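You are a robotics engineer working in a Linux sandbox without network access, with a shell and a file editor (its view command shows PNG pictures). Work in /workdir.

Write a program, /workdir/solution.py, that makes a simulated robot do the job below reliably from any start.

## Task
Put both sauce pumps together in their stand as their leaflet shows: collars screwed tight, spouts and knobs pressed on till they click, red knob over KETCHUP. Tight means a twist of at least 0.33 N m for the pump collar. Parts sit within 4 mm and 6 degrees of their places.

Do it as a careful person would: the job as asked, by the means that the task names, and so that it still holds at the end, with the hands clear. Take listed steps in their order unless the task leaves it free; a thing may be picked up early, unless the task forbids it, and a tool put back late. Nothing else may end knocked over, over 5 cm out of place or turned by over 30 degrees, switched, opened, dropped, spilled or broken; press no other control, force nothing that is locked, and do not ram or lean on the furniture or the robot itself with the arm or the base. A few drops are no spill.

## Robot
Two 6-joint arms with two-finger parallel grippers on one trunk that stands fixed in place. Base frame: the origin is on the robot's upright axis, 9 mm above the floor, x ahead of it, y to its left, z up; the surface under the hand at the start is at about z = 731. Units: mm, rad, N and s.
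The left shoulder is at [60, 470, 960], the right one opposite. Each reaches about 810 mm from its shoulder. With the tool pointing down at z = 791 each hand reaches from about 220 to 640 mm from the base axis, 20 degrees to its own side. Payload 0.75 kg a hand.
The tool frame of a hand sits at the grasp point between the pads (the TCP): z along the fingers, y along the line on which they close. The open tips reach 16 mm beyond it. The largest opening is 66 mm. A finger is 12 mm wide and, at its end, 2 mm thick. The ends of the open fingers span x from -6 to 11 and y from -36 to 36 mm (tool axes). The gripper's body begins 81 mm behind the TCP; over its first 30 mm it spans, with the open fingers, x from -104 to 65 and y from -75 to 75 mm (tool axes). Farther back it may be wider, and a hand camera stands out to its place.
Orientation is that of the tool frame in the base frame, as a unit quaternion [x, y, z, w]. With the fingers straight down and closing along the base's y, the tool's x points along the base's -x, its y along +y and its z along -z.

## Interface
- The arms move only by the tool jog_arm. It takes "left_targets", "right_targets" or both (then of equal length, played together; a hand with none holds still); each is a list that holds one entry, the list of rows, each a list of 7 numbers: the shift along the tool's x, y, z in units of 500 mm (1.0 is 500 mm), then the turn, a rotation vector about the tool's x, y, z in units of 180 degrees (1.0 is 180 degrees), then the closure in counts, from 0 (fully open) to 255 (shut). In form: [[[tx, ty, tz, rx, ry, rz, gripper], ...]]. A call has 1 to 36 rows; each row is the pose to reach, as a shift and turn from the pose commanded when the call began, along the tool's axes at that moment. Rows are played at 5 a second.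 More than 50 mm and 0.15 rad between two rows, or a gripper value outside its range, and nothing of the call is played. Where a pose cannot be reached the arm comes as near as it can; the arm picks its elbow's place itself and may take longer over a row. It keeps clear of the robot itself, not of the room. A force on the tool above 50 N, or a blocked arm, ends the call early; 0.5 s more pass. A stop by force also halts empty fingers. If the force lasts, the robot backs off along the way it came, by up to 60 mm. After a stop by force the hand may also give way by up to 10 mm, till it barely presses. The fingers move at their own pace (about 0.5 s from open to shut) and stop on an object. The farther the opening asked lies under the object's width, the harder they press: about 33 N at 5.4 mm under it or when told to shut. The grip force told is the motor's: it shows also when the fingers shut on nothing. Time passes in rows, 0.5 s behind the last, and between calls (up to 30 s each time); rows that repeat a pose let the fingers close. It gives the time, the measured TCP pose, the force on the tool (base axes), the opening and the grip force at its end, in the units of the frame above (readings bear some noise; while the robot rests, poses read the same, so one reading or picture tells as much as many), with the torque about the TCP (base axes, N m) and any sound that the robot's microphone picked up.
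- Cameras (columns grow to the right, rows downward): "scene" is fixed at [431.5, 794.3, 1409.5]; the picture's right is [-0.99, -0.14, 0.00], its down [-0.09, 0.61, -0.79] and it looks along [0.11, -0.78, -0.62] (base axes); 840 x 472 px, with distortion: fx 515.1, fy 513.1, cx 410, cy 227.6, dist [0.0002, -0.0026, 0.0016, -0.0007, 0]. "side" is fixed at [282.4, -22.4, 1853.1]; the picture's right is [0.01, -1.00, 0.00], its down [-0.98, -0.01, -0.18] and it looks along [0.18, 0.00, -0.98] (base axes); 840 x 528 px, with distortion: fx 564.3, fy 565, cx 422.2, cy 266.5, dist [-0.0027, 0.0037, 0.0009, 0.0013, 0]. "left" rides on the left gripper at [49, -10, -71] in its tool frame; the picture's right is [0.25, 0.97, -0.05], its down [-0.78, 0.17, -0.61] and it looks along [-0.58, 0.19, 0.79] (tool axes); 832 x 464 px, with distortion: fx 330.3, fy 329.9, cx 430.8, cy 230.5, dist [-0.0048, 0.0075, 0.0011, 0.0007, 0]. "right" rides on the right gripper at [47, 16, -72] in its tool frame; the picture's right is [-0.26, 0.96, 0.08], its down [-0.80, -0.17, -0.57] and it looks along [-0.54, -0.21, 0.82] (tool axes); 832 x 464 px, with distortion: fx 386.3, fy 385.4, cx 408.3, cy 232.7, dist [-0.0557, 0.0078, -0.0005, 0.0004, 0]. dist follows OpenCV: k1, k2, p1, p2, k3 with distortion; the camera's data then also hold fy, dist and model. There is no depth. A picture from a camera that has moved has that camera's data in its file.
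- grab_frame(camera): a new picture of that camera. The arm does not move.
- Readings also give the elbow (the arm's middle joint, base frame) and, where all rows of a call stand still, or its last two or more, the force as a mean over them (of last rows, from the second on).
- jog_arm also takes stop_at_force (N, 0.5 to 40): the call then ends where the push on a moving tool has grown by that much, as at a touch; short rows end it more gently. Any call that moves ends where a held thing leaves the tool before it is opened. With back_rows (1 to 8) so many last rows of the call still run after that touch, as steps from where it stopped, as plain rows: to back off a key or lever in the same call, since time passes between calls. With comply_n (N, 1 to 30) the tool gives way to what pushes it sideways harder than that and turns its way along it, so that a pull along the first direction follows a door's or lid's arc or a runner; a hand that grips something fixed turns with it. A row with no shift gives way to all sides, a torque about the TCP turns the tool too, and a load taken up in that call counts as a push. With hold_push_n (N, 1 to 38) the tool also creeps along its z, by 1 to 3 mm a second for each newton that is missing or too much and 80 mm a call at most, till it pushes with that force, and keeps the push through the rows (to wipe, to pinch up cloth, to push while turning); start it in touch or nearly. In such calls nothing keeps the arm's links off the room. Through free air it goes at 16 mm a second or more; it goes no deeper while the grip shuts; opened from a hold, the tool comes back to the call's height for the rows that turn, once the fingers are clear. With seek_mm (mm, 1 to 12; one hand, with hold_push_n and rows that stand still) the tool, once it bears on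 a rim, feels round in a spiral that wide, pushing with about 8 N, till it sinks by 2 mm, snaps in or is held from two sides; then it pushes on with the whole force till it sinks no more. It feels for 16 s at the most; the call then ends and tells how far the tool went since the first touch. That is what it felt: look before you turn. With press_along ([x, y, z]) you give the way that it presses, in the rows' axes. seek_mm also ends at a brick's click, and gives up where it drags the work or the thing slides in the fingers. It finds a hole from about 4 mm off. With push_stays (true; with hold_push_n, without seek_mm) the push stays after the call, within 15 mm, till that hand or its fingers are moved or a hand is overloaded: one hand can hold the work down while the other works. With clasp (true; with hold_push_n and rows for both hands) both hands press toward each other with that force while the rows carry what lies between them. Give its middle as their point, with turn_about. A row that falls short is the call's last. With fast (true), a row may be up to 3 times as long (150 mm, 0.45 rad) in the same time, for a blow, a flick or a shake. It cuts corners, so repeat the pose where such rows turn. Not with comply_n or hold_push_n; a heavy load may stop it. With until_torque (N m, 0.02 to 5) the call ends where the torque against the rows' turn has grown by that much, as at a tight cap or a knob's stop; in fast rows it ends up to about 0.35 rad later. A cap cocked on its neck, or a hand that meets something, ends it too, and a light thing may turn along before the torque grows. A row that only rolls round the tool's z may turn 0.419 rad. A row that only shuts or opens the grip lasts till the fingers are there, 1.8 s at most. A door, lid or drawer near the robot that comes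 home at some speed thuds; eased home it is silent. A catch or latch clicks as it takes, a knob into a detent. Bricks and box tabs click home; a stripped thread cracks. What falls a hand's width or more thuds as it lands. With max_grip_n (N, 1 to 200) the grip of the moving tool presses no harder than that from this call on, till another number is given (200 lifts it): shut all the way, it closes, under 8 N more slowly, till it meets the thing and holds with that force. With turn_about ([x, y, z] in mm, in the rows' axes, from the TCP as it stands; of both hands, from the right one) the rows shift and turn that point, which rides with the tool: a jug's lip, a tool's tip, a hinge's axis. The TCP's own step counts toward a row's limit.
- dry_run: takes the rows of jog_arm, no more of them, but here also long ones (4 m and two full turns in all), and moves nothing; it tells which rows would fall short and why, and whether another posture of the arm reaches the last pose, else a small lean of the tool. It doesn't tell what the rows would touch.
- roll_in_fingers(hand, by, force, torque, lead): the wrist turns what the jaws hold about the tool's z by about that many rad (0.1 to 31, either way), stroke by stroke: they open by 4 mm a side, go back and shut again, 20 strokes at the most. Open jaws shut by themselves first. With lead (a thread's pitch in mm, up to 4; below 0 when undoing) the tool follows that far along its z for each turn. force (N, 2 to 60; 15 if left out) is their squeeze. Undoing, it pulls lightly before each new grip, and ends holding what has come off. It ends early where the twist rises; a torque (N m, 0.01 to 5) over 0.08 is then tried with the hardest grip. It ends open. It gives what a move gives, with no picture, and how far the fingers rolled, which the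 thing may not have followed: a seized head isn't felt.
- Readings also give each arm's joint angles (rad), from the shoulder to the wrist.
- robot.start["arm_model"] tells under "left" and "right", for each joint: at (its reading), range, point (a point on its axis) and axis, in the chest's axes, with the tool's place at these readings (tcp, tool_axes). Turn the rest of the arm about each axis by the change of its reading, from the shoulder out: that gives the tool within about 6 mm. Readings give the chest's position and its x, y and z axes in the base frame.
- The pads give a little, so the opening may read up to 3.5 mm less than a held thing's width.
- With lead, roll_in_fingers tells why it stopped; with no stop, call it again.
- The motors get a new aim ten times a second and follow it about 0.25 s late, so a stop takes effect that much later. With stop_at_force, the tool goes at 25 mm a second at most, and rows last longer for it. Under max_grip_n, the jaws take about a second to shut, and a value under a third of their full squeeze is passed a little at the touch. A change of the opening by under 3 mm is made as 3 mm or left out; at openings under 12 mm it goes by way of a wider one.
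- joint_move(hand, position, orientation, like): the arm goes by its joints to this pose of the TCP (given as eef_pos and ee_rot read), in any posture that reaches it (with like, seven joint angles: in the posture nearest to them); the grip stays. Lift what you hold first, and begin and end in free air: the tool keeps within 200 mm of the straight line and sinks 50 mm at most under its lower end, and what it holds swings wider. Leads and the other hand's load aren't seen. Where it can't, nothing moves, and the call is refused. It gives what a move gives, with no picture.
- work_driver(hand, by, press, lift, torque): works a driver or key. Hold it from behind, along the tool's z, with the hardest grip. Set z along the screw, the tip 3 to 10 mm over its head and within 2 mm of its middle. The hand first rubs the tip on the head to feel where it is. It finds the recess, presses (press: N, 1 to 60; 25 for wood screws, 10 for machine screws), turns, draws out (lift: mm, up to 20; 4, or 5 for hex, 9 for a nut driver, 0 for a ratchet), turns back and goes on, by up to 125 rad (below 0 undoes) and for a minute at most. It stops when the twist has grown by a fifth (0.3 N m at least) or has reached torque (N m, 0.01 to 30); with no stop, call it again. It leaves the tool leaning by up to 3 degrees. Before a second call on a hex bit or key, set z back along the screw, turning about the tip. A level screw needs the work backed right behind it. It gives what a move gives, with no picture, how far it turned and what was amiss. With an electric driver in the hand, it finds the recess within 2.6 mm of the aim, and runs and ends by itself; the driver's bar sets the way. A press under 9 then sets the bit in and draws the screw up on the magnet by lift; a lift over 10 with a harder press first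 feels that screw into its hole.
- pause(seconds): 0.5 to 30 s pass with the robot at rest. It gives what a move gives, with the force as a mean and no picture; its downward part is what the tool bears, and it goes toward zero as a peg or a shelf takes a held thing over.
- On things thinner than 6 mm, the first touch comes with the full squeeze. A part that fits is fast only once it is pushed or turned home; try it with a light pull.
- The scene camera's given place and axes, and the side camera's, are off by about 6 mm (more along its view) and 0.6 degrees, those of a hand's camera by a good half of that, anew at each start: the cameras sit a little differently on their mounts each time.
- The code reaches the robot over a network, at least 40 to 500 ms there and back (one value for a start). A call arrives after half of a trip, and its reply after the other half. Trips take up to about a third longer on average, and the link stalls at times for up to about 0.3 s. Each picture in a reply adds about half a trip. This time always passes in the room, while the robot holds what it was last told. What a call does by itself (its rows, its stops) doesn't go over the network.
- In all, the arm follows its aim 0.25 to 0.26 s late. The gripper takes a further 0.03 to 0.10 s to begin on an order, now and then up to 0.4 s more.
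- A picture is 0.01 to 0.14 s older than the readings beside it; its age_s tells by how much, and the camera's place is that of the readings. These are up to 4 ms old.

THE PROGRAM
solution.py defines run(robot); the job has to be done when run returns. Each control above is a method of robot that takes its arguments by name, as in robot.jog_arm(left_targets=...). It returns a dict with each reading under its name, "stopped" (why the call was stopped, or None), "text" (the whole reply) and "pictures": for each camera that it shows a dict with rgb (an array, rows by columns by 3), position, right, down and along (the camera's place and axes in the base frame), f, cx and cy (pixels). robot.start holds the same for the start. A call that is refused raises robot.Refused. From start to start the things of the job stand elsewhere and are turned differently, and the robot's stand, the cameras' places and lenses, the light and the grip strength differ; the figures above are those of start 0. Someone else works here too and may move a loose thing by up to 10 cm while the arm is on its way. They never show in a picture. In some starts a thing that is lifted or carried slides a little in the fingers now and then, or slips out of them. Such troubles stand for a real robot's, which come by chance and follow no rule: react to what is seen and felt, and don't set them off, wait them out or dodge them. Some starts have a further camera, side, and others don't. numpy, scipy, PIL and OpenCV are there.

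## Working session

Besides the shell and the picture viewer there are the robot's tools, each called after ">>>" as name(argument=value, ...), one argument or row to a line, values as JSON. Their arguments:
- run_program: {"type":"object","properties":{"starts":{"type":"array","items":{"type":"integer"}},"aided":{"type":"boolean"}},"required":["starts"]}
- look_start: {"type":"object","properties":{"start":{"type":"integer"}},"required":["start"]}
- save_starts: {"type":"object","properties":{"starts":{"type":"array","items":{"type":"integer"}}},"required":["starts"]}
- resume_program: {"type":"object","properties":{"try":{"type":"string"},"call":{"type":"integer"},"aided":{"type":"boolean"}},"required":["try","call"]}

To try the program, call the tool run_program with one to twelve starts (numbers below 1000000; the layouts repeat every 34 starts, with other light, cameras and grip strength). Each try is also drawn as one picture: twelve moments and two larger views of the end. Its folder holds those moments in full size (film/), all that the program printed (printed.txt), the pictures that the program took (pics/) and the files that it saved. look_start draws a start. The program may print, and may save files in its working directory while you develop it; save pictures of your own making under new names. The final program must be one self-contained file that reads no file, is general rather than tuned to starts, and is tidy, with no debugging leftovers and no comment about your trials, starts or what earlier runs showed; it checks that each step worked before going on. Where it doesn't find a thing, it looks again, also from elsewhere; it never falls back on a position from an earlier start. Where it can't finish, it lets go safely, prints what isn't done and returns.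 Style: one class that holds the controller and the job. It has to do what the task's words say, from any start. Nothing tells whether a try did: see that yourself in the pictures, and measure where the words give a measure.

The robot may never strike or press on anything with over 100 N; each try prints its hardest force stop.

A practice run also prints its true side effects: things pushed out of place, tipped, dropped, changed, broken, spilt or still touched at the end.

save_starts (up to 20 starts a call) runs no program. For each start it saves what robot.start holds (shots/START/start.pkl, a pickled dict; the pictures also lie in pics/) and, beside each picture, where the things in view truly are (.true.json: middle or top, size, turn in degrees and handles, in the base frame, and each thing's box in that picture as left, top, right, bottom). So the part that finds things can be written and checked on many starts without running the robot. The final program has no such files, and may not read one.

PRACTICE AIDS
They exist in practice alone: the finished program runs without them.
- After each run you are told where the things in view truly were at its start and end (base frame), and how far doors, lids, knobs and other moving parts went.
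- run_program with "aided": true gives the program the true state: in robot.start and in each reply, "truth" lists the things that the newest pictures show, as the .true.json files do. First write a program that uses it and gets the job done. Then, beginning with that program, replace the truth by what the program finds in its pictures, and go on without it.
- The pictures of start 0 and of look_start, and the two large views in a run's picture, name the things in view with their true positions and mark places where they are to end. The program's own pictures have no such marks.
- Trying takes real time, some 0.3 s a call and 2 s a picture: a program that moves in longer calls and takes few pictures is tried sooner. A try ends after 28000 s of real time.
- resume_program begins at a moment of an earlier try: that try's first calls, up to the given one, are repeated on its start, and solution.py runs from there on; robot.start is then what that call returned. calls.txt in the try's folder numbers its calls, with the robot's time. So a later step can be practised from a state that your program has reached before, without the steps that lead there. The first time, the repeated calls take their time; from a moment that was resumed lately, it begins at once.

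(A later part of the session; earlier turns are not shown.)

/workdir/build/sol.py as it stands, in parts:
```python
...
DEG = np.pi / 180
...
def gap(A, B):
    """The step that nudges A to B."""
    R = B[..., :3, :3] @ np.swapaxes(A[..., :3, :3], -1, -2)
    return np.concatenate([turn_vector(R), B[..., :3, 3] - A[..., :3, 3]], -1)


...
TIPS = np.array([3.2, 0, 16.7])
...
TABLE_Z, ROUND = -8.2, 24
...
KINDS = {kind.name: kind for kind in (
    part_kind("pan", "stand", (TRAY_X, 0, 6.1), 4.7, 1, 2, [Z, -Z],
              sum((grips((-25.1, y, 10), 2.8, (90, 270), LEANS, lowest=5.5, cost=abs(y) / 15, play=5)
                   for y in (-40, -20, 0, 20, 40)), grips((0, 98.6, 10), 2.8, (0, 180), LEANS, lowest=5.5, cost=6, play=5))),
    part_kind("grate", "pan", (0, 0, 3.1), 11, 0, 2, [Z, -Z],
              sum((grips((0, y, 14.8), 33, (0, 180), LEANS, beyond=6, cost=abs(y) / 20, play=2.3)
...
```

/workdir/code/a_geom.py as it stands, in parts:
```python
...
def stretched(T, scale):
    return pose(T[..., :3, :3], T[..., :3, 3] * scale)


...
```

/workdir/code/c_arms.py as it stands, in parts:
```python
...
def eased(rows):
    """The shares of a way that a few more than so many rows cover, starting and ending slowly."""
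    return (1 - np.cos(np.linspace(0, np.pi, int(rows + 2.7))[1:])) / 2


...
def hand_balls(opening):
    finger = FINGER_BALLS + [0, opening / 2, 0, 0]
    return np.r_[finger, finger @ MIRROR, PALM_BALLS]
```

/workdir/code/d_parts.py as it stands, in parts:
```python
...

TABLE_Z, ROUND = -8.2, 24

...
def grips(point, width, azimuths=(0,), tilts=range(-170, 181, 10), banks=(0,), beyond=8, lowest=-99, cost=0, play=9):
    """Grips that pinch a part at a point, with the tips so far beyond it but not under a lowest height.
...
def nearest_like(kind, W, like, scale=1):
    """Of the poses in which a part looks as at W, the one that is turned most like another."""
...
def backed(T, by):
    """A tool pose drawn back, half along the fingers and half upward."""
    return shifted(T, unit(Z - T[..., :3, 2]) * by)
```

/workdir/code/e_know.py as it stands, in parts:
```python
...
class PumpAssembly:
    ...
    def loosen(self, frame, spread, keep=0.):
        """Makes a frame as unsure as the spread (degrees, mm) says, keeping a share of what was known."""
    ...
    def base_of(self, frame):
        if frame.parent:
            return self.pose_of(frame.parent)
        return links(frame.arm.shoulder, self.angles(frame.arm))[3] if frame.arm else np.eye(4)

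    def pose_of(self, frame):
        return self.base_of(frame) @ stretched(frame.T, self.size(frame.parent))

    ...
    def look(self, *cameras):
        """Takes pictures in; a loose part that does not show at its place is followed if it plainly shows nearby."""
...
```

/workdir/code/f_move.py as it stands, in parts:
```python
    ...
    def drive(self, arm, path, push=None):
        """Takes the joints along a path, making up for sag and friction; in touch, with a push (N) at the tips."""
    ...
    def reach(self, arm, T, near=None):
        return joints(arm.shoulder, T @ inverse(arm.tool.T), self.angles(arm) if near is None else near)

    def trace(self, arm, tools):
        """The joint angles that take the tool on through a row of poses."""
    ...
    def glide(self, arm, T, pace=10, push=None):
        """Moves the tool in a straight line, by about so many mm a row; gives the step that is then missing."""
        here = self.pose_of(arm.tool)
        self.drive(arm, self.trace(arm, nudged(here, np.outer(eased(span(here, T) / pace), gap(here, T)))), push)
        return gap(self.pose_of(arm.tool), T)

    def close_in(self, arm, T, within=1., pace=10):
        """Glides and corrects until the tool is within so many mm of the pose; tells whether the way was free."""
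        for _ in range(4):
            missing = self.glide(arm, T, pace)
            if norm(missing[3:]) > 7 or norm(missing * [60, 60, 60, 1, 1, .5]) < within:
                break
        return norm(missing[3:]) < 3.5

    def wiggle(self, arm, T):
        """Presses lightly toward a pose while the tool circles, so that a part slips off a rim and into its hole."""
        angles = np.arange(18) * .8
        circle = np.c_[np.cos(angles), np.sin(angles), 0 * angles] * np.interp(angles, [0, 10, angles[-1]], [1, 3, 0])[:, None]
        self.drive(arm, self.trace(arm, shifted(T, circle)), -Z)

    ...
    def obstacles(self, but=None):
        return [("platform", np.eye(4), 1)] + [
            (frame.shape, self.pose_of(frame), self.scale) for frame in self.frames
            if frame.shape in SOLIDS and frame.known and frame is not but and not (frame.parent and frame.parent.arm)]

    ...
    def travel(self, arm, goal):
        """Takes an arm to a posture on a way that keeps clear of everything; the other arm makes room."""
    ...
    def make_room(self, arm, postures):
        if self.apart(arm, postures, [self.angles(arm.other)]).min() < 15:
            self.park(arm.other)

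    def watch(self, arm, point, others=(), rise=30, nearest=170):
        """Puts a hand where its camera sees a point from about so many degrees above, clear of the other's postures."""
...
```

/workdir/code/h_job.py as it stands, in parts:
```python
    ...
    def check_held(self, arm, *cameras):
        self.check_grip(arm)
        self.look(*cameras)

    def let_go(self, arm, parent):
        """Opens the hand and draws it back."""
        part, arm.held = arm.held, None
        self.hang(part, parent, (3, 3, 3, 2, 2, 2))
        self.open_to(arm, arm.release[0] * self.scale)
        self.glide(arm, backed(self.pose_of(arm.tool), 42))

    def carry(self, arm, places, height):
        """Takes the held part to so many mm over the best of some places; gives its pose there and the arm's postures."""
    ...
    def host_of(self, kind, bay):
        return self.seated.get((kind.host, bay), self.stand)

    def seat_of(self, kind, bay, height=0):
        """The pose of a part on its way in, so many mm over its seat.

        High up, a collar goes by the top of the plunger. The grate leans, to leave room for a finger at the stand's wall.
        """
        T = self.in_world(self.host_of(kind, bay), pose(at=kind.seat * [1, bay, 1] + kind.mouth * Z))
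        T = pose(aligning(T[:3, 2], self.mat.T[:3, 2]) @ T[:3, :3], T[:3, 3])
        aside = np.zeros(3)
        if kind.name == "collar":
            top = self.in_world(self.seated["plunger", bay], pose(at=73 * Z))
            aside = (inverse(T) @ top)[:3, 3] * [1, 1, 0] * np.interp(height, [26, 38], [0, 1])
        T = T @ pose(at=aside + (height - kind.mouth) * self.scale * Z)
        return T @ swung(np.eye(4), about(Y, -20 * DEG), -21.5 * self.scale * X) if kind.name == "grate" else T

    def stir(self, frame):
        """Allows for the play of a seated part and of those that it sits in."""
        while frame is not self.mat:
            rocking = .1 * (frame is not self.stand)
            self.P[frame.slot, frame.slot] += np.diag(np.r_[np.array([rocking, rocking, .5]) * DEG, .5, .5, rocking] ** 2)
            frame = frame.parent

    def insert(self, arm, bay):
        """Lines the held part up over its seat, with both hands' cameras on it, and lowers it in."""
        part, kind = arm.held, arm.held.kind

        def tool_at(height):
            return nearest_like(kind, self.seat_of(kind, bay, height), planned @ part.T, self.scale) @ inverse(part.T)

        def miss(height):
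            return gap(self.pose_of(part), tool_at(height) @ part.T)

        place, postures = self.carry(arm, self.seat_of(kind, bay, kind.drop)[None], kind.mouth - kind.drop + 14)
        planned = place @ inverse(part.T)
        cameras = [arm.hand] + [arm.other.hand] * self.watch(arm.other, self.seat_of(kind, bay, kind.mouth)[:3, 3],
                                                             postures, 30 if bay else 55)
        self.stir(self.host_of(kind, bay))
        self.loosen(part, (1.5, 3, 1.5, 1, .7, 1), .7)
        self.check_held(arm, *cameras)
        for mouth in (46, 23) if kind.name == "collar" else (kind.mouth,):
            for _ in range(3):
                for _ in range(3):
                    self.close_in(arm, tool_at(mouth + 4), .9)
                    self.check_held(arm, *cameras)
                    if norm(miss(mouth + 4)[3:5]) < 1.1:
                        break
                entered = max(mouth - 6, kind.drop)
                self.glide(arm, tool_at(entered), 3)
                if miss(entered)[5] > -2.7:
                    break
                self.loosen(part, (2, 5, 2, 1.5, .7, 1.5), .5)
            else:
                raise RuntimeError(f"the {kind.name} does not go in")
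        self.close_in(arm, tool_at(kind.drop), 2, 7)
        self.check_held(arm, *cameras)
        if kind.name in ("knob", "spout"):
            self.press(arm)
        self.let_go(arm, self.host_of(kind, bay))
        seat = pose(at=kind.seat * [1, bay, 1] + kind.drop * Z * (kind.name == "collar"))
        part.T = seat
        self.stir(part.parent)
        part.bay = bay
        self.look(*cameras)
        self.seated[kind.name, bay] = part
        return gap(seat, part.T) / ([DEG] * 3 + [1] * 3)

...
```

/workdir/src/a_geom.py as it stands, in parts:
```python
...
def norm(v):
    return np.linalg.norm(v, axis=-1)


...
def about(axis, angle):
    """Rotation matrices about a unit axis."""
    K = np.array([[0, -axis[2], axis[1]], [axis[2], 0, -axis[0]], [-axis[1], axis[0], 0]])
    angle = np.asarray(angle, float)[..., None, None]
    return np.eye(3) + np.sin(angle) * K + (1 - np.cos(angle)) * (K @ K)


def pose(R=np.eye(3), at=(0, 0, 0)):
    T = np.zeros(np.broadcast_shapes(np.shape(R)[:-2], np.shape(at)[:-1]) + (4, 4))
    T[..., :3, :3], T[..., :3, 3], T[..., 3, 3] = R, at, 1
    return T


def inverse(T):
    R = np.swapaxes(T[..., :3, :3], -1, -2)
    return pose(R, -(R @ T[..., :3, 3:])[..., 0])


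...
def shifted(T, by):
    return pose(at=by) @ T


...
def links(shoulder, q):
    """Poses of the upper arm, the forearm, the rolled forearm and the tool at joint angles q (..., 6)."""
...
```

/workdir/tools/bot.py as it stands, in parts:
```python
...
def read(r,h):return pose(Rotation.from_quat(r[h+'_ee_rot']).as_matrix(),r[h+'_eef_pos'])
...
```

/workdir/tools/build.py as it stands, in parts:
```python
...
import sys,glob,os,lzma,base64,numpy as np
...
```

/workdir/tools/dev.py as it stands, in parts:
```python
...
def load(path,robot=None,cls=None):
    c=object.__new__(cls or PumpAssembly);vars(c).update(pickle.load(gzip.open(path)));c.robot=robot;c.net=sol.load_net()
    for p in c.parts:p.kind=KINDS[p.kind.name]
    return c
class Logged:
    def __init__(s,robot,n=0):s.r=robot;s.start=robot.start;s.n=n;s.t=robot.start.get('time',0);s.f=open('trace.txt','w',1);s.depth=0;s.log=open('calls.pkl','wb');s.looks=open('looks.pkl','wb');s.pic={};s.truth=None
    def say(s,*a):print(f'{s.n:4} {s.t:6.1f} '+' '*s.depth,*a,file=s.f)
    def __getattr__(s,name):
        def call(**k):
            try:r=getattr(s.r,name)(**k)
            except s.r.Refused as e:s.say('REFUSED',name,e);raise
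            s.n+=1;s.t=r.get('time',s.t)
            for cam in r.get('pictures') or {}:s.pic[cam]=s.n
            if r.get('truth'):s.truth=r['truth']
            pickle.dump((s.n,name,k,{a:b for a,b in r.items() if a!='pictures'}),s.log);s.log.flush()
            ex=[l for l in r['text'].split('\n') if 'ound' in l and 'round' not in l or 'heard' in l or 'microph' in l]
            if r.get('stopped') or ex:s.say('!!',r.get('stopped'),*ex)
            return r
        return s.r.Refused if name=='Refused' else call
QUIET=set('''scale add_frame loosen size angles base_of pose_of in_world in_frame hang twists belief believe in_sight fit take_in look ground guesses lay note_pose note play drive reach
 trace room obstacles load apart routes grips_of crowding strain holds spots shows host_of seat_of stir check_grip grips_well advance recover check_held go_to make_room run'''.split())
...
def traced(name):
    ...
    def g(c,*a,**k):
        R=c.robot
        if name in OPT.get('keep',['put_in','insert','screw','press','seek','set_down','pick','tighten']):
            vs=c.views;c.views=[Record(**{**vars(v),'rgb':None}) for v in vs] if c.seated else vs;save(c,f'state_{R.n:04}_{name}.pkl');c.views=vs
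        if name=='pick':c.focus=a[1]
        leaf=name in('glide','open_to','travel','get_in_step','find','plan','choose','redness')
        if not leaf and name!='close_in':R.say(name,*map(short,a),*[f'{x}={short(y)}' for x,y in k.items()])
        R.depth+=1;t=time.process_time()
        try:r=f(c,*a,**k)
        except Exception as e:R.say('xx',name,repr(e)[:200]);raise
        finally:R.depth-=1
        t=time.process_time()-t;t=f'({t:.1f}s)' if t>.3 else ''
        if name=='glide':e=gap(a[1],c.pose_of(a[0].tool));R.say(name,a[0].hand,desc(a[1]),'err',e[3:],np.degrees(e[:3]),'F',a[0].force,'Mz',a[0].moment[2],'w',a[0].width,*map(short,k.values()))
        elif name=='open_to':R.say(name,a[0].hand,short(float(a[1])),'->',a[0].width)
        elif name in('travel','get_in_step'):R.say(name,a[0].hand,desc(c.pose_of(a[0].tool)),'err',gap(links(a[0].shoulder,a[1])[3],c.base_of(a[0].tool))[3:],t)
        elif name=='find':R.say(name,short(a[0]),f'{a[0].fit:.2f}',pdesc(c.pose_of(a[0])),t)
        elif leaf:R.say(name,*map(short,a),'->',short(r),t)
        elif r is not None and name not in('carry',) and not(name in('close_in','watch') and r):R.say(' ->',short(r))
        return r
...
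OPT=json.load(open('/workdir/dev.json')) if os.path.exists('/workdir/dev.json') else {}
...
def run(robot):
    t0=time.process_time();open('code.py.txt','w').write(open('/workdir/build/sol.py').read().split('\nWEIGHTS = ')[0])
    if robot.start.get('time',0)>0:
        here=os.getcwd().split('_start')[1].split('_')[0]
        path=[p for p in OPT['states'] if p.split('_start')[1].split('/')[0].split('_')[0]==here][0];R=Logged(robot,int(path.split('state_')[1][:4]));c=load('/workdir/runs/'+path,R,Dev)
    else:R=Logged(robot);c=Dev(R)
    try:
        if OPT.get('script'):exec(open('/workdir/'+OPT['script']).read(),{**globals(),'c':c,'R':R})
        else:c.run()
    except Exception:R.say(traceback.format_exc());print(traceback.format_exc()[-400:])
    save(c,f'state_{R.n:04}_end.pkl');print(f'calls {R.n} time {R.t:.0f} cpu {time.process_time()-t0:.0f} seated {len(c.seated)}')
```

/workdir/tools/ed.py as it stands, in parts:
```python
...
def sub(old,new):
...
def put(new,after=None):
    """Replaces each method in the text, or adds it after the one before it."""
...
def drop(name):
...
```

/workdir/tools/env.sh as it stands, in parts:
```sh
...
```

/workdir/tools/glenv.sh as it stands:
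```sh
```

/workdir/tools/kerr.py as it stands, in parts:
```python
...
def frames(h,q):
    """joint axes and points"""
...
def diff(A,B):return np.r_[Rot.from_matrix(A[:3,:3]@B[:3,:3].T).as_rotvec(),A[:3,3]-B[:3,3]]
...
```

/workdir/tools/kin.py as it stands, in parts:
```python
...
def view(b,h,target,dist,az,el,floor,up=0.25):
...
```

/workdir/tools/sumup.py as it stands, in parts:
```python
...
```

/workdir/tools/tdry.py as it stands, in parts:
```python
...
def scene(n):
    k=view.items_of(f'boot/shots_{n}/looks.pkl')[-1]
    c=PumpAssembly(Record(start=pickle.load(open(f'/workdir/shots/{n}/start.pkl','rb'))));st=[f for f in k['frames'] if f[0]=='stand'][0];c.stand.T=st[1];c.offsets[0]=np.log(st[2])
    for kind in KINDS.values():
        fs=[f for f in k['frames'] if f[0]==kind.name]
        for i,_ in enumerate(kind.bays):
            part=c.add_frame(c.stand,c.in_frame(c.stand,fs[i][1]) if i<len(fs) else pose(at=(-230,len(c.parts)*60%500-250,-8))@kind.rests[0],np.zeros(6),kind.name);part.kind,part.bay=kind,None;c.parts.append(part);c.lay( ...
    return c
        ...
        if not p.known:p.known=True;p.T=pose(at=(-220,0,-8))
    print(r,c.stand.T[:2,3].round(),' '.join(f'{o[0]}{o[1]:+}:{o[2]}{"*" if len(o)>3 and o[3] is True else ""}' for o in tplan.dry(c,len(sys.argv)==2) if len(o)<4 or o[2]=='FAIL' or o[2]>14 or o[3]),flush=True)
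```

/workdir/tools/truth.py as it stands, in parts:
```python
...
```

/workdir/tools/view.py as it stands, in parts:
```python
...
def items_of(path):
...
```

```bash
cd /workdir && . tools/env.sh && tr_ 016_4 540 706 200 | grep "> (False,-\|> (True" | cut -c1-60 | tr '\n' ' '; echo; python tools/truth.py 016_4 pan 530 706; python tools/truth.py 016_4 collar 600 645; python - <<'E'
import view
for n,name,k,r in view.items_of('runs/016_start20/calls.pkl'):
    if n==645:print({a:b for a,b in r.items() if a.startswith('right')},[ (t['name'],t['centre'],t['yaw']) for t in r['truth'] if 'pan' in t['name'] or 'collar' in t['name'] or 'lid' in t['name']])
E
```

```text
540 -> (False,-84.14,0.06,[-12.9 6.9 3.8]) 546 -> (False,-83.93,0.03,[-11.8 7.2 3.7]) 552 -> (False,-84.13,0.06,[-11.2 6. 4. ]) 558 -> (False,-83.90,0.08,[-11.5 5.7 5.1]) 565 -> (False,-83.76,0.12,[-10.9 5.5 4.8]) 571 -> (False,-83.73,0.11,[-11.4 6.4 4.3]) 577 -> (False,-83.78,0.14,[-10.3 5.4 4.7]) 583 -> (False,-84.04,0.14,[-10.5 5.6 5. ]) 589 -> (False,-84.00,0.13,[-11. 5.9 5.2]) 596 -> (False,-83.55,0.05,[-10.4 6.4 4.2]) 602 -> (False,-83.44,0.13,[-10.5 5.3 4.8]) 611 -> (False,-83.85,0.09,[-10.6 6. 4. ]) 620 -> (False,-83.77,0.11,[-11.8 7.9 4.6]) 627 -> (False,-83.81,0.17,[-11.5 5.9 3.2]) 633 -> (False,-83.38,1.18,[-0.1 -6. 1.4]) 639 -> (False,-84.19,0.07,[-10.5 5.2 7.2]) 646 -> (False,-84.38,0.13,[-10.6 5.1 5. ]) 655 -> (False,-84.02,0.11,[-9.2 6. 4.6]) 663 -> (False,-84.21,0.06,[-10. 5.1 4.7]) 669 -> (False,-83.46,0.14,[-11.3 5.3 3.3]) 678 -> (False,-83.63,0.15,[-9.9 5.7 5.3]) 684 -> (False,-84.06,0.22,[-10.9 6.1 5.6]) 690 -> (False,-83.41,0.13,[-8.9 6. 4.1]) 696 -> (False,-83.29,0.10,[-8.6 4.6 4.5]) 703 -> (False,-83.87,0.18,[-9.6 3.8 5.4]) 
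633  451 -4 762 y67 t0 | 639  438 12 762 y62 t0 | 
602  579 8 864 y-75 t0 | 611  579 8 863 y-159 t0 | 620  579 8 863 y118 t0 | 621  577 9 863 y119 t0 | 627  577 10 862 y35 t0 | 633  568 4 863 y-10 t1 | 634  569 4 862 y-8 t0 | 638  567 8 862 y-6 t0 | 639  572 28 867 y-60 t0 | 640  573 28 867 y-60 t3 | 641  552 19 868 y-44 t0 | 645  552 9 868 y-45 t0 | 
{'right_eef_pos': [599.3, -31.7, 874.6], 'right_ee_rot': [-0.179, 0.919, 0.063, 0.345], 'right_contact_force': [7.1, 7.6, 1.3], 'right_moment': [-0.31, 0.12, -0.08], 'right_gripper_width': 44.8, 'right_grasp_force': 32.5, 'right_joint angles': [0.752, 0.944, 0.0, 0.836, -0.379, 0.717, 0.571], 'right_elbow': [262.9, -280.0, 1088.1], "right joints allow a turn about the tool's z of": [2.443, -3.491]} [('drip pan', [491.0, -77.0, 763.0], -95.0), ('pump lid', [586.0, -30.0, 851.0], -97.0), ('pump lid', [577.0, -137.0, 851.0], -95.0), ('pump collar', [603.0, -32.0, 864.0], -173.0)]
```

```bash
cd /workdir && . tools/env.sh && python - <<'E'
from ed import *
put('''
    def insert(self, arm, bay):
        """Lines the held part up over its seat, with both hands' cameras on it, and lowers it in."""
        part, kind = arm.held, arm.held.kind

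        def tool_at(height):
            return nearest_like(kind, self.seat_of(kind, bay, height), planned @ part.T, self.scale) @ inverse(part.T)

        def miss(height):
            return gap(self.pose_of(part), tool_at(height) @ part.T)

        place, postures = self.carry(arm, self.seat_of(kind, bay, kind.drop)[None], kind.mouth - kind.drop + 14)
        planned, clicks = place @ inverse(part.T), self.clicks
        cameras = [arm.hand] + [arm.other.hand] * self.watch(arm.other, self.seat_of(kind, bay, kind.mouth)[:3, 3],
                                                             postures, 30 if bay else 55)
        self.stir(self.host_of(kind, bay))
        self.loosen(part, (1.5, 3, 1.5, 1, .7, 1), .7)
        self.check_held(arm, *cameras)
        for mouth in (kind.mouth - 23, 22.3) if kind.name == "collar" else (kind.mouth,):
            for _ in range(3):
                for _ in range(3):
                    self.close_in(arm, tool_at(mouth + 4), 1)
                    self.check_held(arm, *cameras)
                    if norm(miss(mouth + 4)[3:5]) < 1.2:
                        break
                entered = max(mouth - 7, kind.drop)
                self.glide(arm, tool_at(entered), 3)
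                if miss(entered)[5] < -3.5:
                    self.wiggle(arm, tool_at(entered))
                if miss(entered)[5] > -4.5:
                    break
                self.loosen(part, (2, 5, 2, 1.5, .7, 1.5), .5)
            else:
                raise RuntimeError(f"the {kind.name} does not go in")
        self.close_in(arm, tool_at(kind.drop), 2, 7)
        if kind.name in PUSH_FITS:
            self.check_held(arm, *cameras)
            self.press(arm, tool_at(0), clicks)
            self.loosen(part, (2, 4, 2, 2, .7, 2), .5)
            self.check_held(arm, *cameras)
        self.let_go(arm, self.host_of(kind, bay))
        seat = pose(at=kind.seat * [1, bay, 1] + kind.drop * Z * (kind.name == "collar"))
        part.T, part.bay = seat, bay
        self.loosen(part, (1.5, 1.5, 2, 1, 1, 3))
        self.stir(part.parent)
        self.look(*cameras)
        self.seated[kind.name, bay] = part
        return gap(seat, part.T) / ([DEG] * 3 + [1] * 3)

    def press(self, arm, home, clicks):
        """Pushes the tool down toward a pose, harder and harder, until one more click is heard or it is there."""
        def level():
            return shifted(home, (self.pose_of(arm.tool) - home)[2, 3] * Z)

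        for force in range(6, 37, 3):
            if self.clicks > clicks:
                break
            self.glide(arm, level(), push=-force * Z)
        self.glide(arm, level(), push=0 * Z)

    def widest_swing(self, collar):
        """The arm, the grip and the first and last azimuth of the widest swing round a collar's axis."""
        axis, found = pose(at=self.seat_of(collar.kind, collar.bay, 4)[:3, 3]), []
        for arm, (tips, *_) in itertools.product(self.arms, grips((0, 0, 15), 0, tilts=range(20, 91, 5), beyond=10, play=0)):
            grip = stretched(tips, self.scale) @ pose(at=-TIPS)
            azimuths = np.arctan2(*(axis[:3, 3] - arm.shoulder)[1::-1]) + np.arange(70, -71, -4) * DEG
            tools = axis @ pose(about(Z, azimuths)) @ grip
            q, margin = self.reach(arm, tools, BENT)
            room = self.room(shifted(tools, -4 * Z), hand_balls(58 * self.scale), self.obstacles(collar), 9).min(0)
            ends = np.flatnonzero(np.diff(np.r_[False, (margin > .02) & (q[:, 4] > .2) & (room > 2), False]))
            found += [(b - a + q[a:b, 4].min(), Record(arm=arm, grip=grip, first=azimuths[a], last=azimuths[b - 1]))
                      for a, b in ends.reshape(-1, 2) if b - a > 4]
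        if not found:
            raise RuntimeError("the collar cannot be reached")
        return max(found, key=lambda swing: swing[0])[1]

    def screw(self, collar):
        """Turns a collar down, stroke by stroke, until it is tight.

        The grip starts so light that the fingers slide on a tight collar before the stand would turn along.
        """
        swing, pivot = self.widest_swing(collar), self.pose_of(collar)[:3, 3]
        arm, lowest = swing.arm, self.seat_of(collar.kind, collar.bay)[2, 3]

        def tool_at(azimuth):
            return pose(about(Z, azimuth), pivot) @ swing.grip

        def sweep(start, end, pace, push=None):
            self.drive(arm, self.trace(arm, tool_at(start + (end - start) * eased(abs(end - start) / pace))), push)

        arm.opening, arm.squeeze, stroke, turned = 58 * self.scale, 12, swing.first - swing.last, 0
        self.make_room(arm, self.reach(arm, tool_at(np.linspace(swing.first, swing.last, 5)), BENT)[0])
        self.travel(arm, self.reach(arm, backed(tool_at(swing.first), 30), BENT)[0])
        self.look(arm.hand)
        pivot = self.pose_of(collar)[:3, 3]
        self.close_in(arm, tool_at(swing.first), 1.3)
        while turned < 9 * np.pi:
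            arm.opening = 0
            sweep(swing.first, swing.first - stroke, .09, -3 * Z)
            twist = (arm.moment + np.cross(self.pose_of(arm.tool)[:3, 3] - pivot, arm.force) / 1000)[2]
            self.robot.say("stroke", round(stroke / DEG), "squeeze", arm.squeeze, "twist", round(twist, 2), arm.moment[2], arm.force, arm.width, gap(tool_at(swing.first - stroke), self.pose_of(arm.tool)) / ([DEG] * 3 + [1] * 3))
            arm.opening, turned = 58 * self.scale, turned + max(stroke, 1)
            if arm.moment[2] > .55:
                break
            pivot[2] = max(pivot[2] - stroke * PITCH / (2 * np.pi), lowest)
            sweep(swing.first - stroke, swing.first, .12)
            stroke = swing.first - swing.last
            if arm.moment[2] > .27:
                arm.squeeze, stroke = arm.squeeze + 3, min(stroke, 20 * DEG)
        self.glide(arm, backed(self.pose_of(arm.tool), 42))
        arm.squeeze, collar.T = FULL_SQUEEZE, pose(at=collar.kind.seat)
        self.stir(collar)
        self.loosen(collar, (1.5, 1.5, 0, .7, .7, 3))
        self.look(arm.hand)
        return collar.T[:3, 3]
''')
drop('swing')
sub('TABLE_Z, ROUND = -8.2, 24','TABLE_Z, ROUND, PITCH = -8.2, 24, 2.8\nPUSH_FITS = ("plunger", "knob", "spout")')
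sub('np.interp(height, [26, 38], [0, 1])','np.interp(height, [24, 34], [0, 1])')
s=open('tools/dev.py').read()
s=s.replace("    for p in c.parts:p.kind=KINDS[p.kind.name]\n","""    if not hasattr(c,'mat'):
        c.mat,c.stand=c.frames[:2];c.mat.shape,c.stand.shape='mat','stand';c.stand.T=np.eye(4);c.landmarks.pop(1);c.stand.kind,c.stand.bay,c.stand.fit=STAND,None,None;c.parts.insert(0,c.stand);c.surveyed=True;c.clicks=0
        for p in c.seated.values():
            if p.parent is c.mat:p.parent=c.stand
            if p.kind.name in('ball','spring'):p.T=pose(at=KINDS[p.kind.name].seat)
        for a in c.arms:a.squeeze=200;a.last_opening=a.opening
    for p in c.parts:p.kind=KINDS.get(p.kind.name,STAND)
""")
s=s.replace("            try:r=getattr(s.r,name)(**k)\n","            if s.n-s.mark>OPT.get('patience',130) or time.time()-s.began>60*OPT.get('minutes',70):raise SystemExit('dev limit')\n            try:r=getattr(s.r,name)(**k)\n")
s=s.replace("s.pic={};s.truth=None","s.pic={};s.truth=None;s.mark=n;s.began=time.time()")
s=s.replace("        if name=='pick':c.focus=a[1]\n","        if name=='pick':c.focus=a[1]\n        if name in('put_in','screw'):\n            R.mark=R.n;R.say('real',round((time.time()-R.began)/60,1))\n            if name=='put_in' and a[0].name==OPT.get('until'):raise SystemExit('dev end')\n")
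s=s.replace("    except Exception:R.say(","    except SystemExit as e:R.say(e);print(e)\n    except Exception:R.say(")
s=s.replace("'err',gap(links(a[0].shoulder,a[1])[3],c.base_of(a[0].tool))[3:],t)","'err',gap(links(a[0].shoulder,a[1])[3],c.base_of(a[0].tool))[3:] if a[1:] else '',t)")
s=s.replace("scale add_frame","scale add_part listen add_frame")
open('tools/dev.py','w').write(s)
E
sed -i 's/c\.stand\.T=st\[1\]/c.mat.T=st[1];c.surveyed=True/; s/c\.add_frame(c\.stand,c\.in_frame(c\.stand/c.add_frame(c.mat,c.in_frame(c.mat/; s/c\.stand\.T\[:2/c.mat.T[:2/' tools/tdry.py; sed -i 's/c\.stand/c.mat/g' tools/tplan.py; grep -n FIXED tools/*.py | cut -c1-80 | head; tail -1 /tmp/train11.log; python tools/build.py n2; ls runs/016_start20/state_04*; python tools/tdry.py 20
```

```text
tools/geom0.py:228:FIXED = ["mat", "stand"] + [f"holder{number}" for number in r
tools/synth.py:53:    items=[(n,I,0) for n in FIXED]+[('table',pose(about(Z,G(0,
1499 [1.1217 0.7522] 282
1595 lines 414006 bytes
runs/016_start20/state_0405_insert.pkl
runs/016_start20/state_0428_pick.pkl
runs/016_start20/state_0428_put_in.pkl
runs/016_start20/state_0437_insert.pkl
runs/016_start20/state_0457_pick.pkl
runs/016_start20/state_0457_put_in.pkl
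runs/016_start20/state_0466_insert.pkl
runs/016_start20/state_0484_pick.pkl
runs/016_start20/state_0484_put_in.pkl
runs/016_start20/state_0493_insert.pkl
pan      0 left  cost  11.6  0.1s open 13 from [456.  218.  747.9] (0.9 tilt 25 az 90) to goal (5.9 tilt 25 az -95)
grate    0 right cost   3.6  0.1s open 53 from [ 413.9 -324.8  747.8] (0.5 tilt 0 az 58) to goal (2.5 tilt 20 az -5)
jar      1 left  cost   8.0  0.1s open 14 from [655.1 121.  747.9] (0.2 tilt 30 az -4) to [332.2 -60.9 739.9] (0.2 tilt 30 az -65)
jar      1 right cost   3.0  0.0s open 14 from [332.2 -60.9 739.9] (0.7 tilt 35 az 115) to goal (1.8 tilt 35 az 85)
jar     -1 right cost   2.3  0.0s open 14 from [ 641.1 -274.9  747.8] (0.2 tilt 15 az -28) to goal (1.6 tilt 15 az -5)
lid      1 left  cost  10.5  0.2s open 55 from [683.  238.1 747.9] (0.9 tilt 30 az -26) to [332.2 -60.9 739.9] (0.4 tilt 30 az -95)
lid      1 right cost   3.2  0.1s open 55 from [332.2 -60.9 739.9] (1.0 tilt 40 az -35) to goal (0.2 tilt 40 az 25)
lid     -1 right cost   2.0  0.1s open 55 from [ 629.9 -391.9  747.8] (0.2 tilt 20 az 17) to goal (0.1 tilt 20 az 25)
barrel   1 left  cost   2.8  0.1s open 53 from [577.   87.  747.9] (1.3 tilt 60 az -12) to goal (1.3 tilt 60 az -20)
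barrel  -1 right cost   1.0  0.1s open 53 from [ 548.  -250.   747.8] (0.4 tilt 30 az 53) to goal (0.3 tilt 30 az 25)
ball     1 left  cost   4.9  0.1s open 34 from [470.9  81.  748.2] (1.9 tilt 0 az 58) to goal (2.9 tilt 50 az -50)
ball    -1 right cost   3.6  0.1s open 34 from [ 598.7 -474.3  748.2] (1.6 tilt 0 az 58) to goal (2.0 tilt 20 az 25)
spring   1 left  cost   2.6  0.1s open 38 from [583.9 236.1 747.4] (1.1 tilt 50 az 20) to goal (1.2 tilt 50 az -50)
spring  -1 right cost   1.5  0.2s open 38 from [ 415.8 -165.2  747.3] (0.4 tilt 20 az 65) to goal (0.8 tilt 20 az 25)
plunger  1 right cost   1.1  0.2s open 30 from [433.   42.2 747.9] (0.7 tilt 40 az 85) to goal (0.3 tilt 40 az 40)
plunger -1 right cost   1.0  0.1s open 30 from [ 447.5 -440.   747.8] (0.5 tilt 20 az -38) to goal (0.1 tilt 20 az 25)
collar   1 left  cost   2.5  0.1s open 66 from [521.2  93.8 747.9] (1.6 tilt 50 az -2) to goal (0.7 tilt 50 az -50)
collar  -1 right cost   1.4  0.1s open 66 from [ 489.8 -265.6  747.8] (1.0 tilt 20 az 56) to goal (0.2 tilt 20 az 25)
knob     1 left  cost   1.8  0.1s open 60 from [528.2 190.1 747.9] (0.9 tilt 50 az -2) to goal (0.6 tilt 50 az -50)
knob    -1 right cost   1.0  0.1s open 60 from [ 482.3 -328.5  747.8] (0.6 tilt 20 az 62) to goal (0.1 tilt 20 az 25)
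spout    1 left  cost   2.7  0.1s open 35 from [602.4 283.2 750.1] (1.4 tilt 54 az 1) to goal (1.1 tilt 50 az -5)
spout   -1 right cost   1.1  0.1s open 35 from [ 540.2 -445.4  747.8] (0.5 tilt 10 az -5) to goal (0.3 tilt 10 az -5)
20 [582. -83.] jar+1:8.0* lid+1:10.5* sw+1:r45/60 sw-1:r35/132
```

```bash
cd /workdir && . tools/env.sh && cat tools/build.py | head -20; echo '{"states":["016_start20/state_0428_put_in.pkl"],"minutes":40,"patience":90}' > dev.json; bgrun /tmp/b.log bash -c '. tools/env.sh; waittrain; waittrain; waittrain; python tools/build.py n3'
```

```text
"""python tools/build.py [NET] -> /workdir/build/sol.py"""
import sys,glob,os,lzma,base64,numpy as np
sys.path.insert(0,'/workdir/tools');os.makedirs('/workdir/build',exist_ok=True)
if len(sys.argv)>1:
    import train
    _,ints,sc=train.quantise(np.load(f'/workdir/data/{sys.argv[1]}.npy'))
    raw=b''.join(sc[2*k].tobytes()+sc[2*k+1].tobytes()+q.tobytes() for k,q in enumerate(ints))
    t=base64.b85encode(lzma.compress(raw,lzma.FORMAT_XZ,filters=[dict(id=lzma.FILTER_LZMA2,preset=9|lzma.PRESET_EXTREME,lc=0,lp=0,pb=0)])).decode()
    open('/workdir/build/weights.txt','w').write('WEIGHTS = """\n'+'\n'.join(t[i:i+120] for i in range(0,len(t),120))+'\n"""\n')
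s=''.join(open(f).read() for f in sorted(glob.glob('/workdir/code/*.py')))
open('/workdir/build/sol.tmp','w').write(s+(open('/workdir/build/weights.txt').read() if os.path.exists('/workdir/build/weights.txt') else ''));os.replace('/workdir/build/sol.tmp','/workdir/build/sol.py')
compile(s,'sol','exec');print(s.count('\n'),'lines',os.path.getsize('/workdir/build/sol.py'),'bytes')
```

>>> resume_program(
  try="016_start20",
  call=428,
  aided=true,
)

```text
start 20: the program ran to its end; ended at 1344 s after 305 calls; force stops 0; side effects: sp knob m is still touched; picture: runs/017_start20/film.png
truly, at the start (base frame, mm): drip pan middle [456.0, 218.0, 755.0], turned 90.0 degrees; drip grate middle [414.0, -325.0, 756.0], turned 80.0 degrees; pump barrel middle [577.0, 87.0, 794.0], turned -135.0 degrees; valve ball middle [471.0, 81.0, 756.0], turned 137.0 degrees; pump spring middle [584.0, 236.0, 772.0], turned -96.0 degrees; pump plunger middle [433.0, 42.0, 784.0], turned 57.0 degrees; sauce jar middle [655.0, 121.0, 793.0], turned 176.0 degrees; pump lid middle [683.0, 238.0, 760.0], turned -86.0 degrees; pump barrel middle [548.0, -250.0, 794.0], turned -137.0 degrees; valve ball middle [599.0, -474.0, 756.0], turned 175.0 degrees; pump spring middle [416.0, -165.0, 772.0], turned -171.0 degrees; pump plunger middle [447.0, -440.0, 784.0], turned -152.0 degrees; sauce jar middle [641.0, -275.0, 793.0], turned 62.0 degrees; pump lid middle [630.0, -392.0, 760.0], turned -103.0 degrees; pump collar middle [521.0, 94.0, 761.0], turned 67.0 degrees; pump spout middle [572.0, 282.0, 776.0], turned -95.0 degrees
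truly, at the end (base frame, mm): drip pan middle [484.0, -79.0, 763.0], turned -100.0 degrees; drip grate middle [484.0, -80.0, 768.0], turned 80.0 degrees; pump plunger middle [603.0, -42.0, 872.0], turned 64.0 degrees; sauce jar middle [584.0, -40.0, 800.0], turned 80.0 degrees; pump lid middle [586.0, -39.0, 851.0], turned -100.0 degrees; pump barrel middle [585.0, -147.0, 827.0], turned -132.0 degrees; pump plunger middle [586.0, -147.0, 872.0], turned -84.0 degrees; sauce jar middle [567.0, -143.0, 801.0], turned 80.0 degrees; pump lid middle [568.0, -144.0, 851.0], turned -100.0 degrees; pump collar middle [603.0, -42.0, 864.0], turned -173.0 degrees; pump spout middle [572.0, 281.0, 776.0], turned -95.0 degrees; red pump knob middle [602.0, -41.0, 908.0], turned 49.0 degrees; pump collar middle [585.0, -146.0, 864.0], turned 111.0 degrees; pump spout middle [509.0, -441.0, 776.0], turned -95.0 degrees; yellow pump knob middle [603.0, -44.0, 937.0], turned 140.0 degrees; pump stand middle [543.0, -88.0, 789.0], turned -100.0 degrees
knob: the knob is not in the grip
dev limit
calls 733 time 1344 cpu 38 seated 16
```

```bash
cd /workdir && . tools/env.sh; tail -1 /tmp/train11.log; cat /tmp/b.log; python tools/sumup.py 017_20; grep " real " runs/017_start20/trace.txt | awk '{printf "%s:%s ",$1,$4}'; echo; tr_ 017_20 441 466 170; python tools/truth.py 017_20 plunger 441 470
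```

```text
6996 [0.7921 0.4705] 1213
1595 lines 416451 bytes
017_20 [733 calls 1344s] plun@428 plun@466 coll@503 scre@536 coll@590 scre@618 knob?@648 <684 knob is not in grip>
428:0.0 466:2.9 503:5.7 536:7.2 590:20.7 618:22.1 648:35.1 
441 look R L stand 0.70 pan23:0.24 gra24:0.60 plu33:0.65 held [603.6 -39.8 888. ] tilt 0.8 yaw 38.7
442 glide R [602. -41. 940.2] t41 a39 err [-0. -0.1 -0.5] [-0.3 0.1 0.1] F [12.8 9.3 0.1] Mz -0.04 w 10.0
444 look R L stand 0.67 pan23:0.28 gra24:0.60 lid27:0.59 plu33:0.60 kno39:0.55 held [604. -39.3 875.8] tilt 0.2 yaw 39.0
445 glide R [602.1 -41.1 929.6] t41 a39 err [0.4 0.5 2.9] [0.2 -0.3 0.1] F [2.2 2.2 5.2] Mz -0.02 w 10.0
446 glide R [602.1 -41. 901. ] t41 a39 err [1.6 2.1 9.7] [0.9 -1.1 0.1] F [1.6 1.1 5.9] Mz -0.04 w 10.0
446 -> False
448 look R L stand 0.64 pan23:0.25 gra24:0.60 bar29:0.49 plu33:0.62 kno39:0.52 held [606.8 -36.2 845.2] tilt 1.4 yaw 39.0
448 press R [601.9 -40.8 901.2] t41 a39 0
449 glide R [601.9 -40.8 908.8] t41 a39 err [-1.3 -1.5 -8.3] [-0.8 0.7 0.1] F [-8.1 -5.8 3.8] Mz -0.01 w 10.0 [-0. -0. -6.]
450 glide R [601.9 -40.8 900.5] t41 a39 err [-1.1 -1.3 -0.5] [-0.6 0.2 0. ] F [7.4 4.6 7.1] Mz 0.02 w 10.0 [-0. -0. -9.]
451 glide R [601.9 -40.8 900. ] t41 a39 err [0.2 -0.4 -0.7] [-0.1 0.1 0.1] F [-3. -2.8 15.1] Mz 0.05 w 10.0 [-0. -0. -12.]
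452 glide R [601.9 -40.8 899.2] t41 a39 err [-0.7 -1.1 -0.3] [-0.4 0.3 -0. ] F [8.2 5.2 12.2] Mz 0.04 w 10.0 [-0. -0. -15.]
453 glide R [601.9 -40.8 899. ] t41 a39 err [-1.5 -1.6 -10.6] [-0.7 1.1 -0. ] F [3.5 2.9 18. ] Mz 0.0 w 10.0 [-0. -0. -18.]
454 glide R [601.9 -40.8 888.4] t41 a39 err [-2.6 -1.7 -1.6] [-0.9 0.6 0.2] F [7.3 5.2 17.4] Mz 0.01 w 10.0 [-0. -0. -21.]
455 glide R [601.9 -40.8 886.8] t41 a39 err [-2.1 -1.9 -1.6] [-0.6 0.8 -0.1] F [-7.8 -6.3 26.8] Mz 0.07 w 10.0 [-0. -0. -24.]
456 glide R [601.9 -40.8 885.2] t41 a39 err [-2.1 -1.8 -0.1] [-0.6 0.7 0. ] F [-6.3 -3.9 28.8] Mz -0.05 w 10.0 [-0. -0. -27.]
457 glide R [601.9 -40.8 885.1] t41 a39 err [-2.1 -1.7 -0.2] [-0.6 0.7 0. ] F [-9.5 -7.4 31.5] Mz 0.02 w 10.0 [-0. -0. -30.]
458 glide R [601.9 -40.8 884.9] t41 a39 err [-2.1 -1.6 -0.1] [-0.7 0.7 -0.1] F [-3.8 -4.2 34.4] Mz 0.03 w 10.0 [-0. -0. -33.]
459 glide R [601.9 -40.8 884.8] t41 a39 err [-2.1 -1.6 -0.1] [-0.7 0.8 -0.2] F [0.1 0.5 37.3] Mz -0.03 w 10.0 [-0. -0. -36.]
460 glide R [601.9 -40.8 884.7] t41 a39 err [-0.8 -0.8 0.4] [0.1 0.2 -0. ] F [-7. -5.4 4. ] Mz -0.06 w 10.0 [0. 0. 0.]
462 look R L stand 0.58 pan23:0.24 lid27:0.43 lid28:0.50 bar29:0.55 spo32:0.44 kno39:0.55 held [603. -38. 822.] tilt 1.3 yaw 38.9
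462 let_go R barrel#29
463 open_to R 28.77 -> 28.9
464 glide R [591.8 -50.7 931.3] t42 a39 err [0.5 -0.1 -0.7] [-0.1 -0. -0.1] F [10. 8.2 -1.7] Mz 0.04 w 28.9
466 look R L stand 0.69 pan23:0.22 plu33:0.66
466 -> [-0.1 0.7 -0. -0.2 0.5 -0.1]
466 real 2.9
466 put_in plunger -1
466 choose plunger -1 -> plunger#34 
466 plan plunger#34 [592.2 -145.4 837.4] t180 a-85 4 -> {cost=0.94 arm=right grip=38 spot=None} 
466 pick R plunger#34 38
442  602 -33 911 y72 t1 | 445  603 -32 904 y72 t2 | 446  604 -31 883 y72 t2 | 447  604 -31 882 y72 t2 | 448  604 -31 881 y72 t2 | 449  601 -34 873 y72 t0 | 451  602 -34 872 y72 t2 | 454  600 -34 872 y71 t0 | 460  602 -33 873 y71 t1 | 463  602 -29 873 y68 t1 | 
```

```bash
cd /workdir && . tools/env.sh && tr_ 017_20 483 497 170 | grep glide | cut -d' ' -f1,6,9-30 | head -9; python tools/truth.py 017_20 plunger 480 503; tr_ 017_20 516 541 170 | grep -v "look\|real"; tr_ 017_20 541 648 130 | grep stroke | cut -d' ' -f1,3,5,8-30 | awk 'NR<3||NR>16' | cut -c1-90;  python tools/truth.py 017_20 pan 441 733
```

```text
483 901.5] err [2. 2.1 8.7] [0.7 -1. 0. ] F [2.8 2.4 7.5] Mz -0.07 w 10.4
486 909.8] err [0.2 0.7 -1.9] [0.1 0.1 0.1] F [-7.4 -3.2 4.4] Mz 0.04 w 10.4 [-0. -0. -6.]
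487 907.9] err [-0.5 0.3 -2.2] [0. 0.3 0.1] F [10.6 7.1 6.4] Mz 0.02 w 10.4 [-0. -0. -9.]
488 905.7] err [-2.1 -0.9 -3.1] [-0.2 0.6 0.1] F [8.2 5.4 7.3] Mz -0.02 w 10.4 [-0. -0. -12.]
489 902.6] err [-0.4 0.2 -5.1] [-0.2 0.3 0. ] F [-4.3 -3.2 14.1] Mz -0.01 w 10.4 [-0. -0. -15.]
490 897.5] err [-0.6 0. -0. ] [-0.1 0.3 0.1] F [10.1 6.7 15.1] Mz -0.04 w 10.4 [-0. -0. -18.]
491 897.5] err [-2.3 -1.4 -2.4] [-0.2 0.4 0.1] F [7.4 5.3 16. ] Mz 0.02 w 10.4 [-0. -0. -21.]
492 895.1] err [-2.1 -1.7 -10.1] [-0.6 1.1 0. ] F [3. 2.7 20.7] Mz 0.0 w 10.4 [-0. -0. -24.]
493 885.1] err [-2.1 -1.7 -0.1] [-0.4 0.5 0.1] F [10.2 5.7 25.3] Mz -0.05 w 10.4 [-0. -0. -27.]
482  592 -139 903 y-76 t0 | 483  594 -138 882 y-76 t2 | 486  592 -139 880 y-76 t3 | 487  591 -140 877 y-76 t3 | 488  590 -140 875 y-77 t1 | 489  591 -140 872 y-77 t3 | 497  592 -139 873 y-78 t3 | 500  593 -138 872 y-80 t3 | 
517 glide L [600.6 -33.5 913.8] t50 a-36 err [0.5 1.4 -0.1] [0.2 -0.4 -0.2] F [1.4 -0.4 1.9] Mz -0.04 w 45.1
518 glide L [600.6 -33.5 913.8] t50 a-36 err [0.5 1.4 -1.8] [0.3 0.2 0.1] F [-7.8 8. 0.8] Mz -0.07 w 45.1
519 glide L [600.6 -33.5 913.8] t50 a-36 err [0.4 1.1 -0.5] [0.1 -0. 0. ] F [9.8 -9.7 -2.7] Mz 0.01 w 45.1
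520 glide L [600.6 -33.5 913.8] t50 a-36 err [0.4 0.5 -1.9] [-0. -0. -0.] F [3.9 -3.8 1.2] Mz -0.01 w 45.1
523 glide L [600. -33.7 903.3] t50 a-36 err [0.2 1.5 0.2] [0.1 -0.1 -0.2] F [0.6 -1.3 2.8] Mz -0.03 w 45.1
524 glide L [599.9 -33.8 900.7] t50 a-36 err [-0.3 1.3 -1.9] [0.4 0.2 0. ] F [-9.3 9.7 0.6] Mz -0.09 w 45.1
525 glide L [599.9 -33.8 900.7] t50 a-36 err [0.8 -0.5 -0.3] [-0.2 -0.4 -0.1] F [2.9 -2.1 2.6] Mz -0.02 w 45.1
526 glide L [599.9 -33.8 900.7] t50 a-36 err [-0.8 -0.2 -2.2] [-0.1 0.4 0. ] F [0.4 -0.5 -2.1] Mz 0.04 w 45.1
527 glide L [599.9 -33.8 900.7] t50 a-36 err [0.8 -0.3 2. ] [-0.2 -0.4 0.1] F [12.7 -11.6 -2. ] Mz -0.03 w 45.1
530 glide L [599.8 -33.8 890.1] t50 a-36 err [0.2 1.9 -1.9] [0.1 -0.2 0.2] F [-1.5 2.8 2. ] Mz -0.07 w 45.1
531 glide L [599.8 -33.8 883.1] t50 a-36 err [0.7 0.9 3.7] [0.1 -0.2 0.2] F [-9.4 9.9 3.3] Mz 0.03 w 45.1
532 glide L [599.8 -33.8 883.1] t50 a-36 err [0.6 0.2 1.2] [-0.1 -0.2 0. ] F [-1.1 1.2 2.2] Mz 0.05 w 45.1
532 let_go L lid#28
533 open_to L 63.72 -> 64.0
534 glide L [584.8 -23.4 919.4] t50 a-36 err [-0.6 1.4 -3.6] [0.6 0.3 -0.3] F [10.5 -10.8 -1.6] Mz -0.04 w 64.0
536 -> [0.5 0.5 -0.3 -0.1 -0. -0.9]
536 screw collar#36
536 widest_swing collar#36
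536 -> {arm=right grip=[-2.7 0. 21.7] t45 a0 first=1.13 last=-0.06}
536 park left
537 travel L [357.1 439. 1092.5] t22 a-6 err [-0.3 -0.8 -0.6] 
538 travel R [595.9 -49.6 907.5] t45 a65 err [-1.8 -0.5 -0.5] 
540 glide R [602.6 -38.7 880.3] t45 a65 err [-0. 0.4 0.8] [0.1 -0.2 -0.2] F [-11.1 -6.8 1.2] Mz -0.05 w 55.9
541 stroke 68 squeeze 12 twist 0.05 0.04 [-7. -8.3 3.3] 46.6 [-0. -0.3 -0.3 0.8 -0.6 0.9]
541 68 12 0.04 [-7. -8.3 3.3] 46.6 [-0. -0.3 -0.3 0.8 -0.6 0.9]
543 68 12 0.13 [-4.7 -8. 3.5] 46.6 [-0.3 -0.3 0. 1. -1. -1. ]
573 68 12 0.22 [-5.6 -9. 1.9] 45.1 [-0.6 -0.2 -0.1 5.4 -5.3 -2.2]
575 68 12 0.18 [-5.1 -9.6 1.7] 45.1 [-0.5 -0.2 -0.1 5.1 -5.6 -2. ]
577 68 12 0.17 [-3.6 -6.7 2.6] 45.1 [-0.5 -0.2 -0.1 4.6 -5.7 -2.4]
579 68 12 0.17 [-4.9 -9.5 2.2] 45.1 [-0.4 -0.5 -0. 5.7 -5.1 -2.2]
581 68 12 0.17 [-6.3 -10.8 1.5] 45.1 [-0.5 -0.2 -0.1 5.3 -5.8 -2.7]
583 68 12 0.21 [-4.8 -8.9 1.8] 45.1 [-0.5 -0.3 -0.2 4.9 -6. -2.4]
585 68 12 0.17 [-6.3 -10. 2.2] 45.1 [-0.6 -0.3 -0.2 5.7 -6. -2.5]
587 68 12 0.17 [-6. -10.2 2. ] 45.1 [-0.4 -0.1 -0.3 4.8 -6.2 -2.6]
623 140 12 0.1 [-5.3 -6.1 0.3] 45.1 [-0.3 0.3 0.3 -0. 0.7 -4.8]
625 140 12 0.17 [-7.7 -8.4 0.7] 46.6 [-0.3 -0.1 0.5 0.7 -0.1 -1.8]
627 140 12 0.03 [-7.3 -7.5 1. ] 46.2 [-0.4 -0.5 -0. 1.3 -0.5 -1. ]
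629 140 12 0.17 [-7.7 -7.8 1.6] 45.5 [-0.2 -0.1 0.5 0.6 0. -1.2]
631 140 12 0.15 [-8.4 -9.1 0.9] 46.6 [-0.3 -0.1 0.2 0.3 0.5 -1.8]
633 140 12 0.15 [-8.6 -9.1 0.6] 46.2 [-0.3 -0.3 0.5 0.6 -0.2 -2. ]
635 140 12 0.21 [-10.8 -8.2 2.1] 45.9 [-0.2 0.4 1.3 -4.7 8.7 -1.7]
637 140 12 0.07 [-2.8 -10.3 5.9] 23.7 [-0.8 -0.7 -1.9 14.6 -23.9 5. ]
639 140 12 0.18 [-6.9 -12.1 1.5] 38.5 [-1.2 0.5 -1.7 8.5 -18.3 -3.1]
641 140 12 0.32 [-9.9 -14.8 1.8] 38.5 [-1.1 0.2 -1.2 8.6 -18.3 -3.4]
643 140 12 0.19 [-9.9 -15.8 1.7] 38.5 [-1.3 0.4 -1.5 9.3 -18.6 -3. ]
645 140 12 0.27 [-4.2 -9.4 2.3] 39.2 [-1.1 0.4 -1.4 8.3 -17.9 -4.9]
637  484 -79 763 y-100 t0 | 
```

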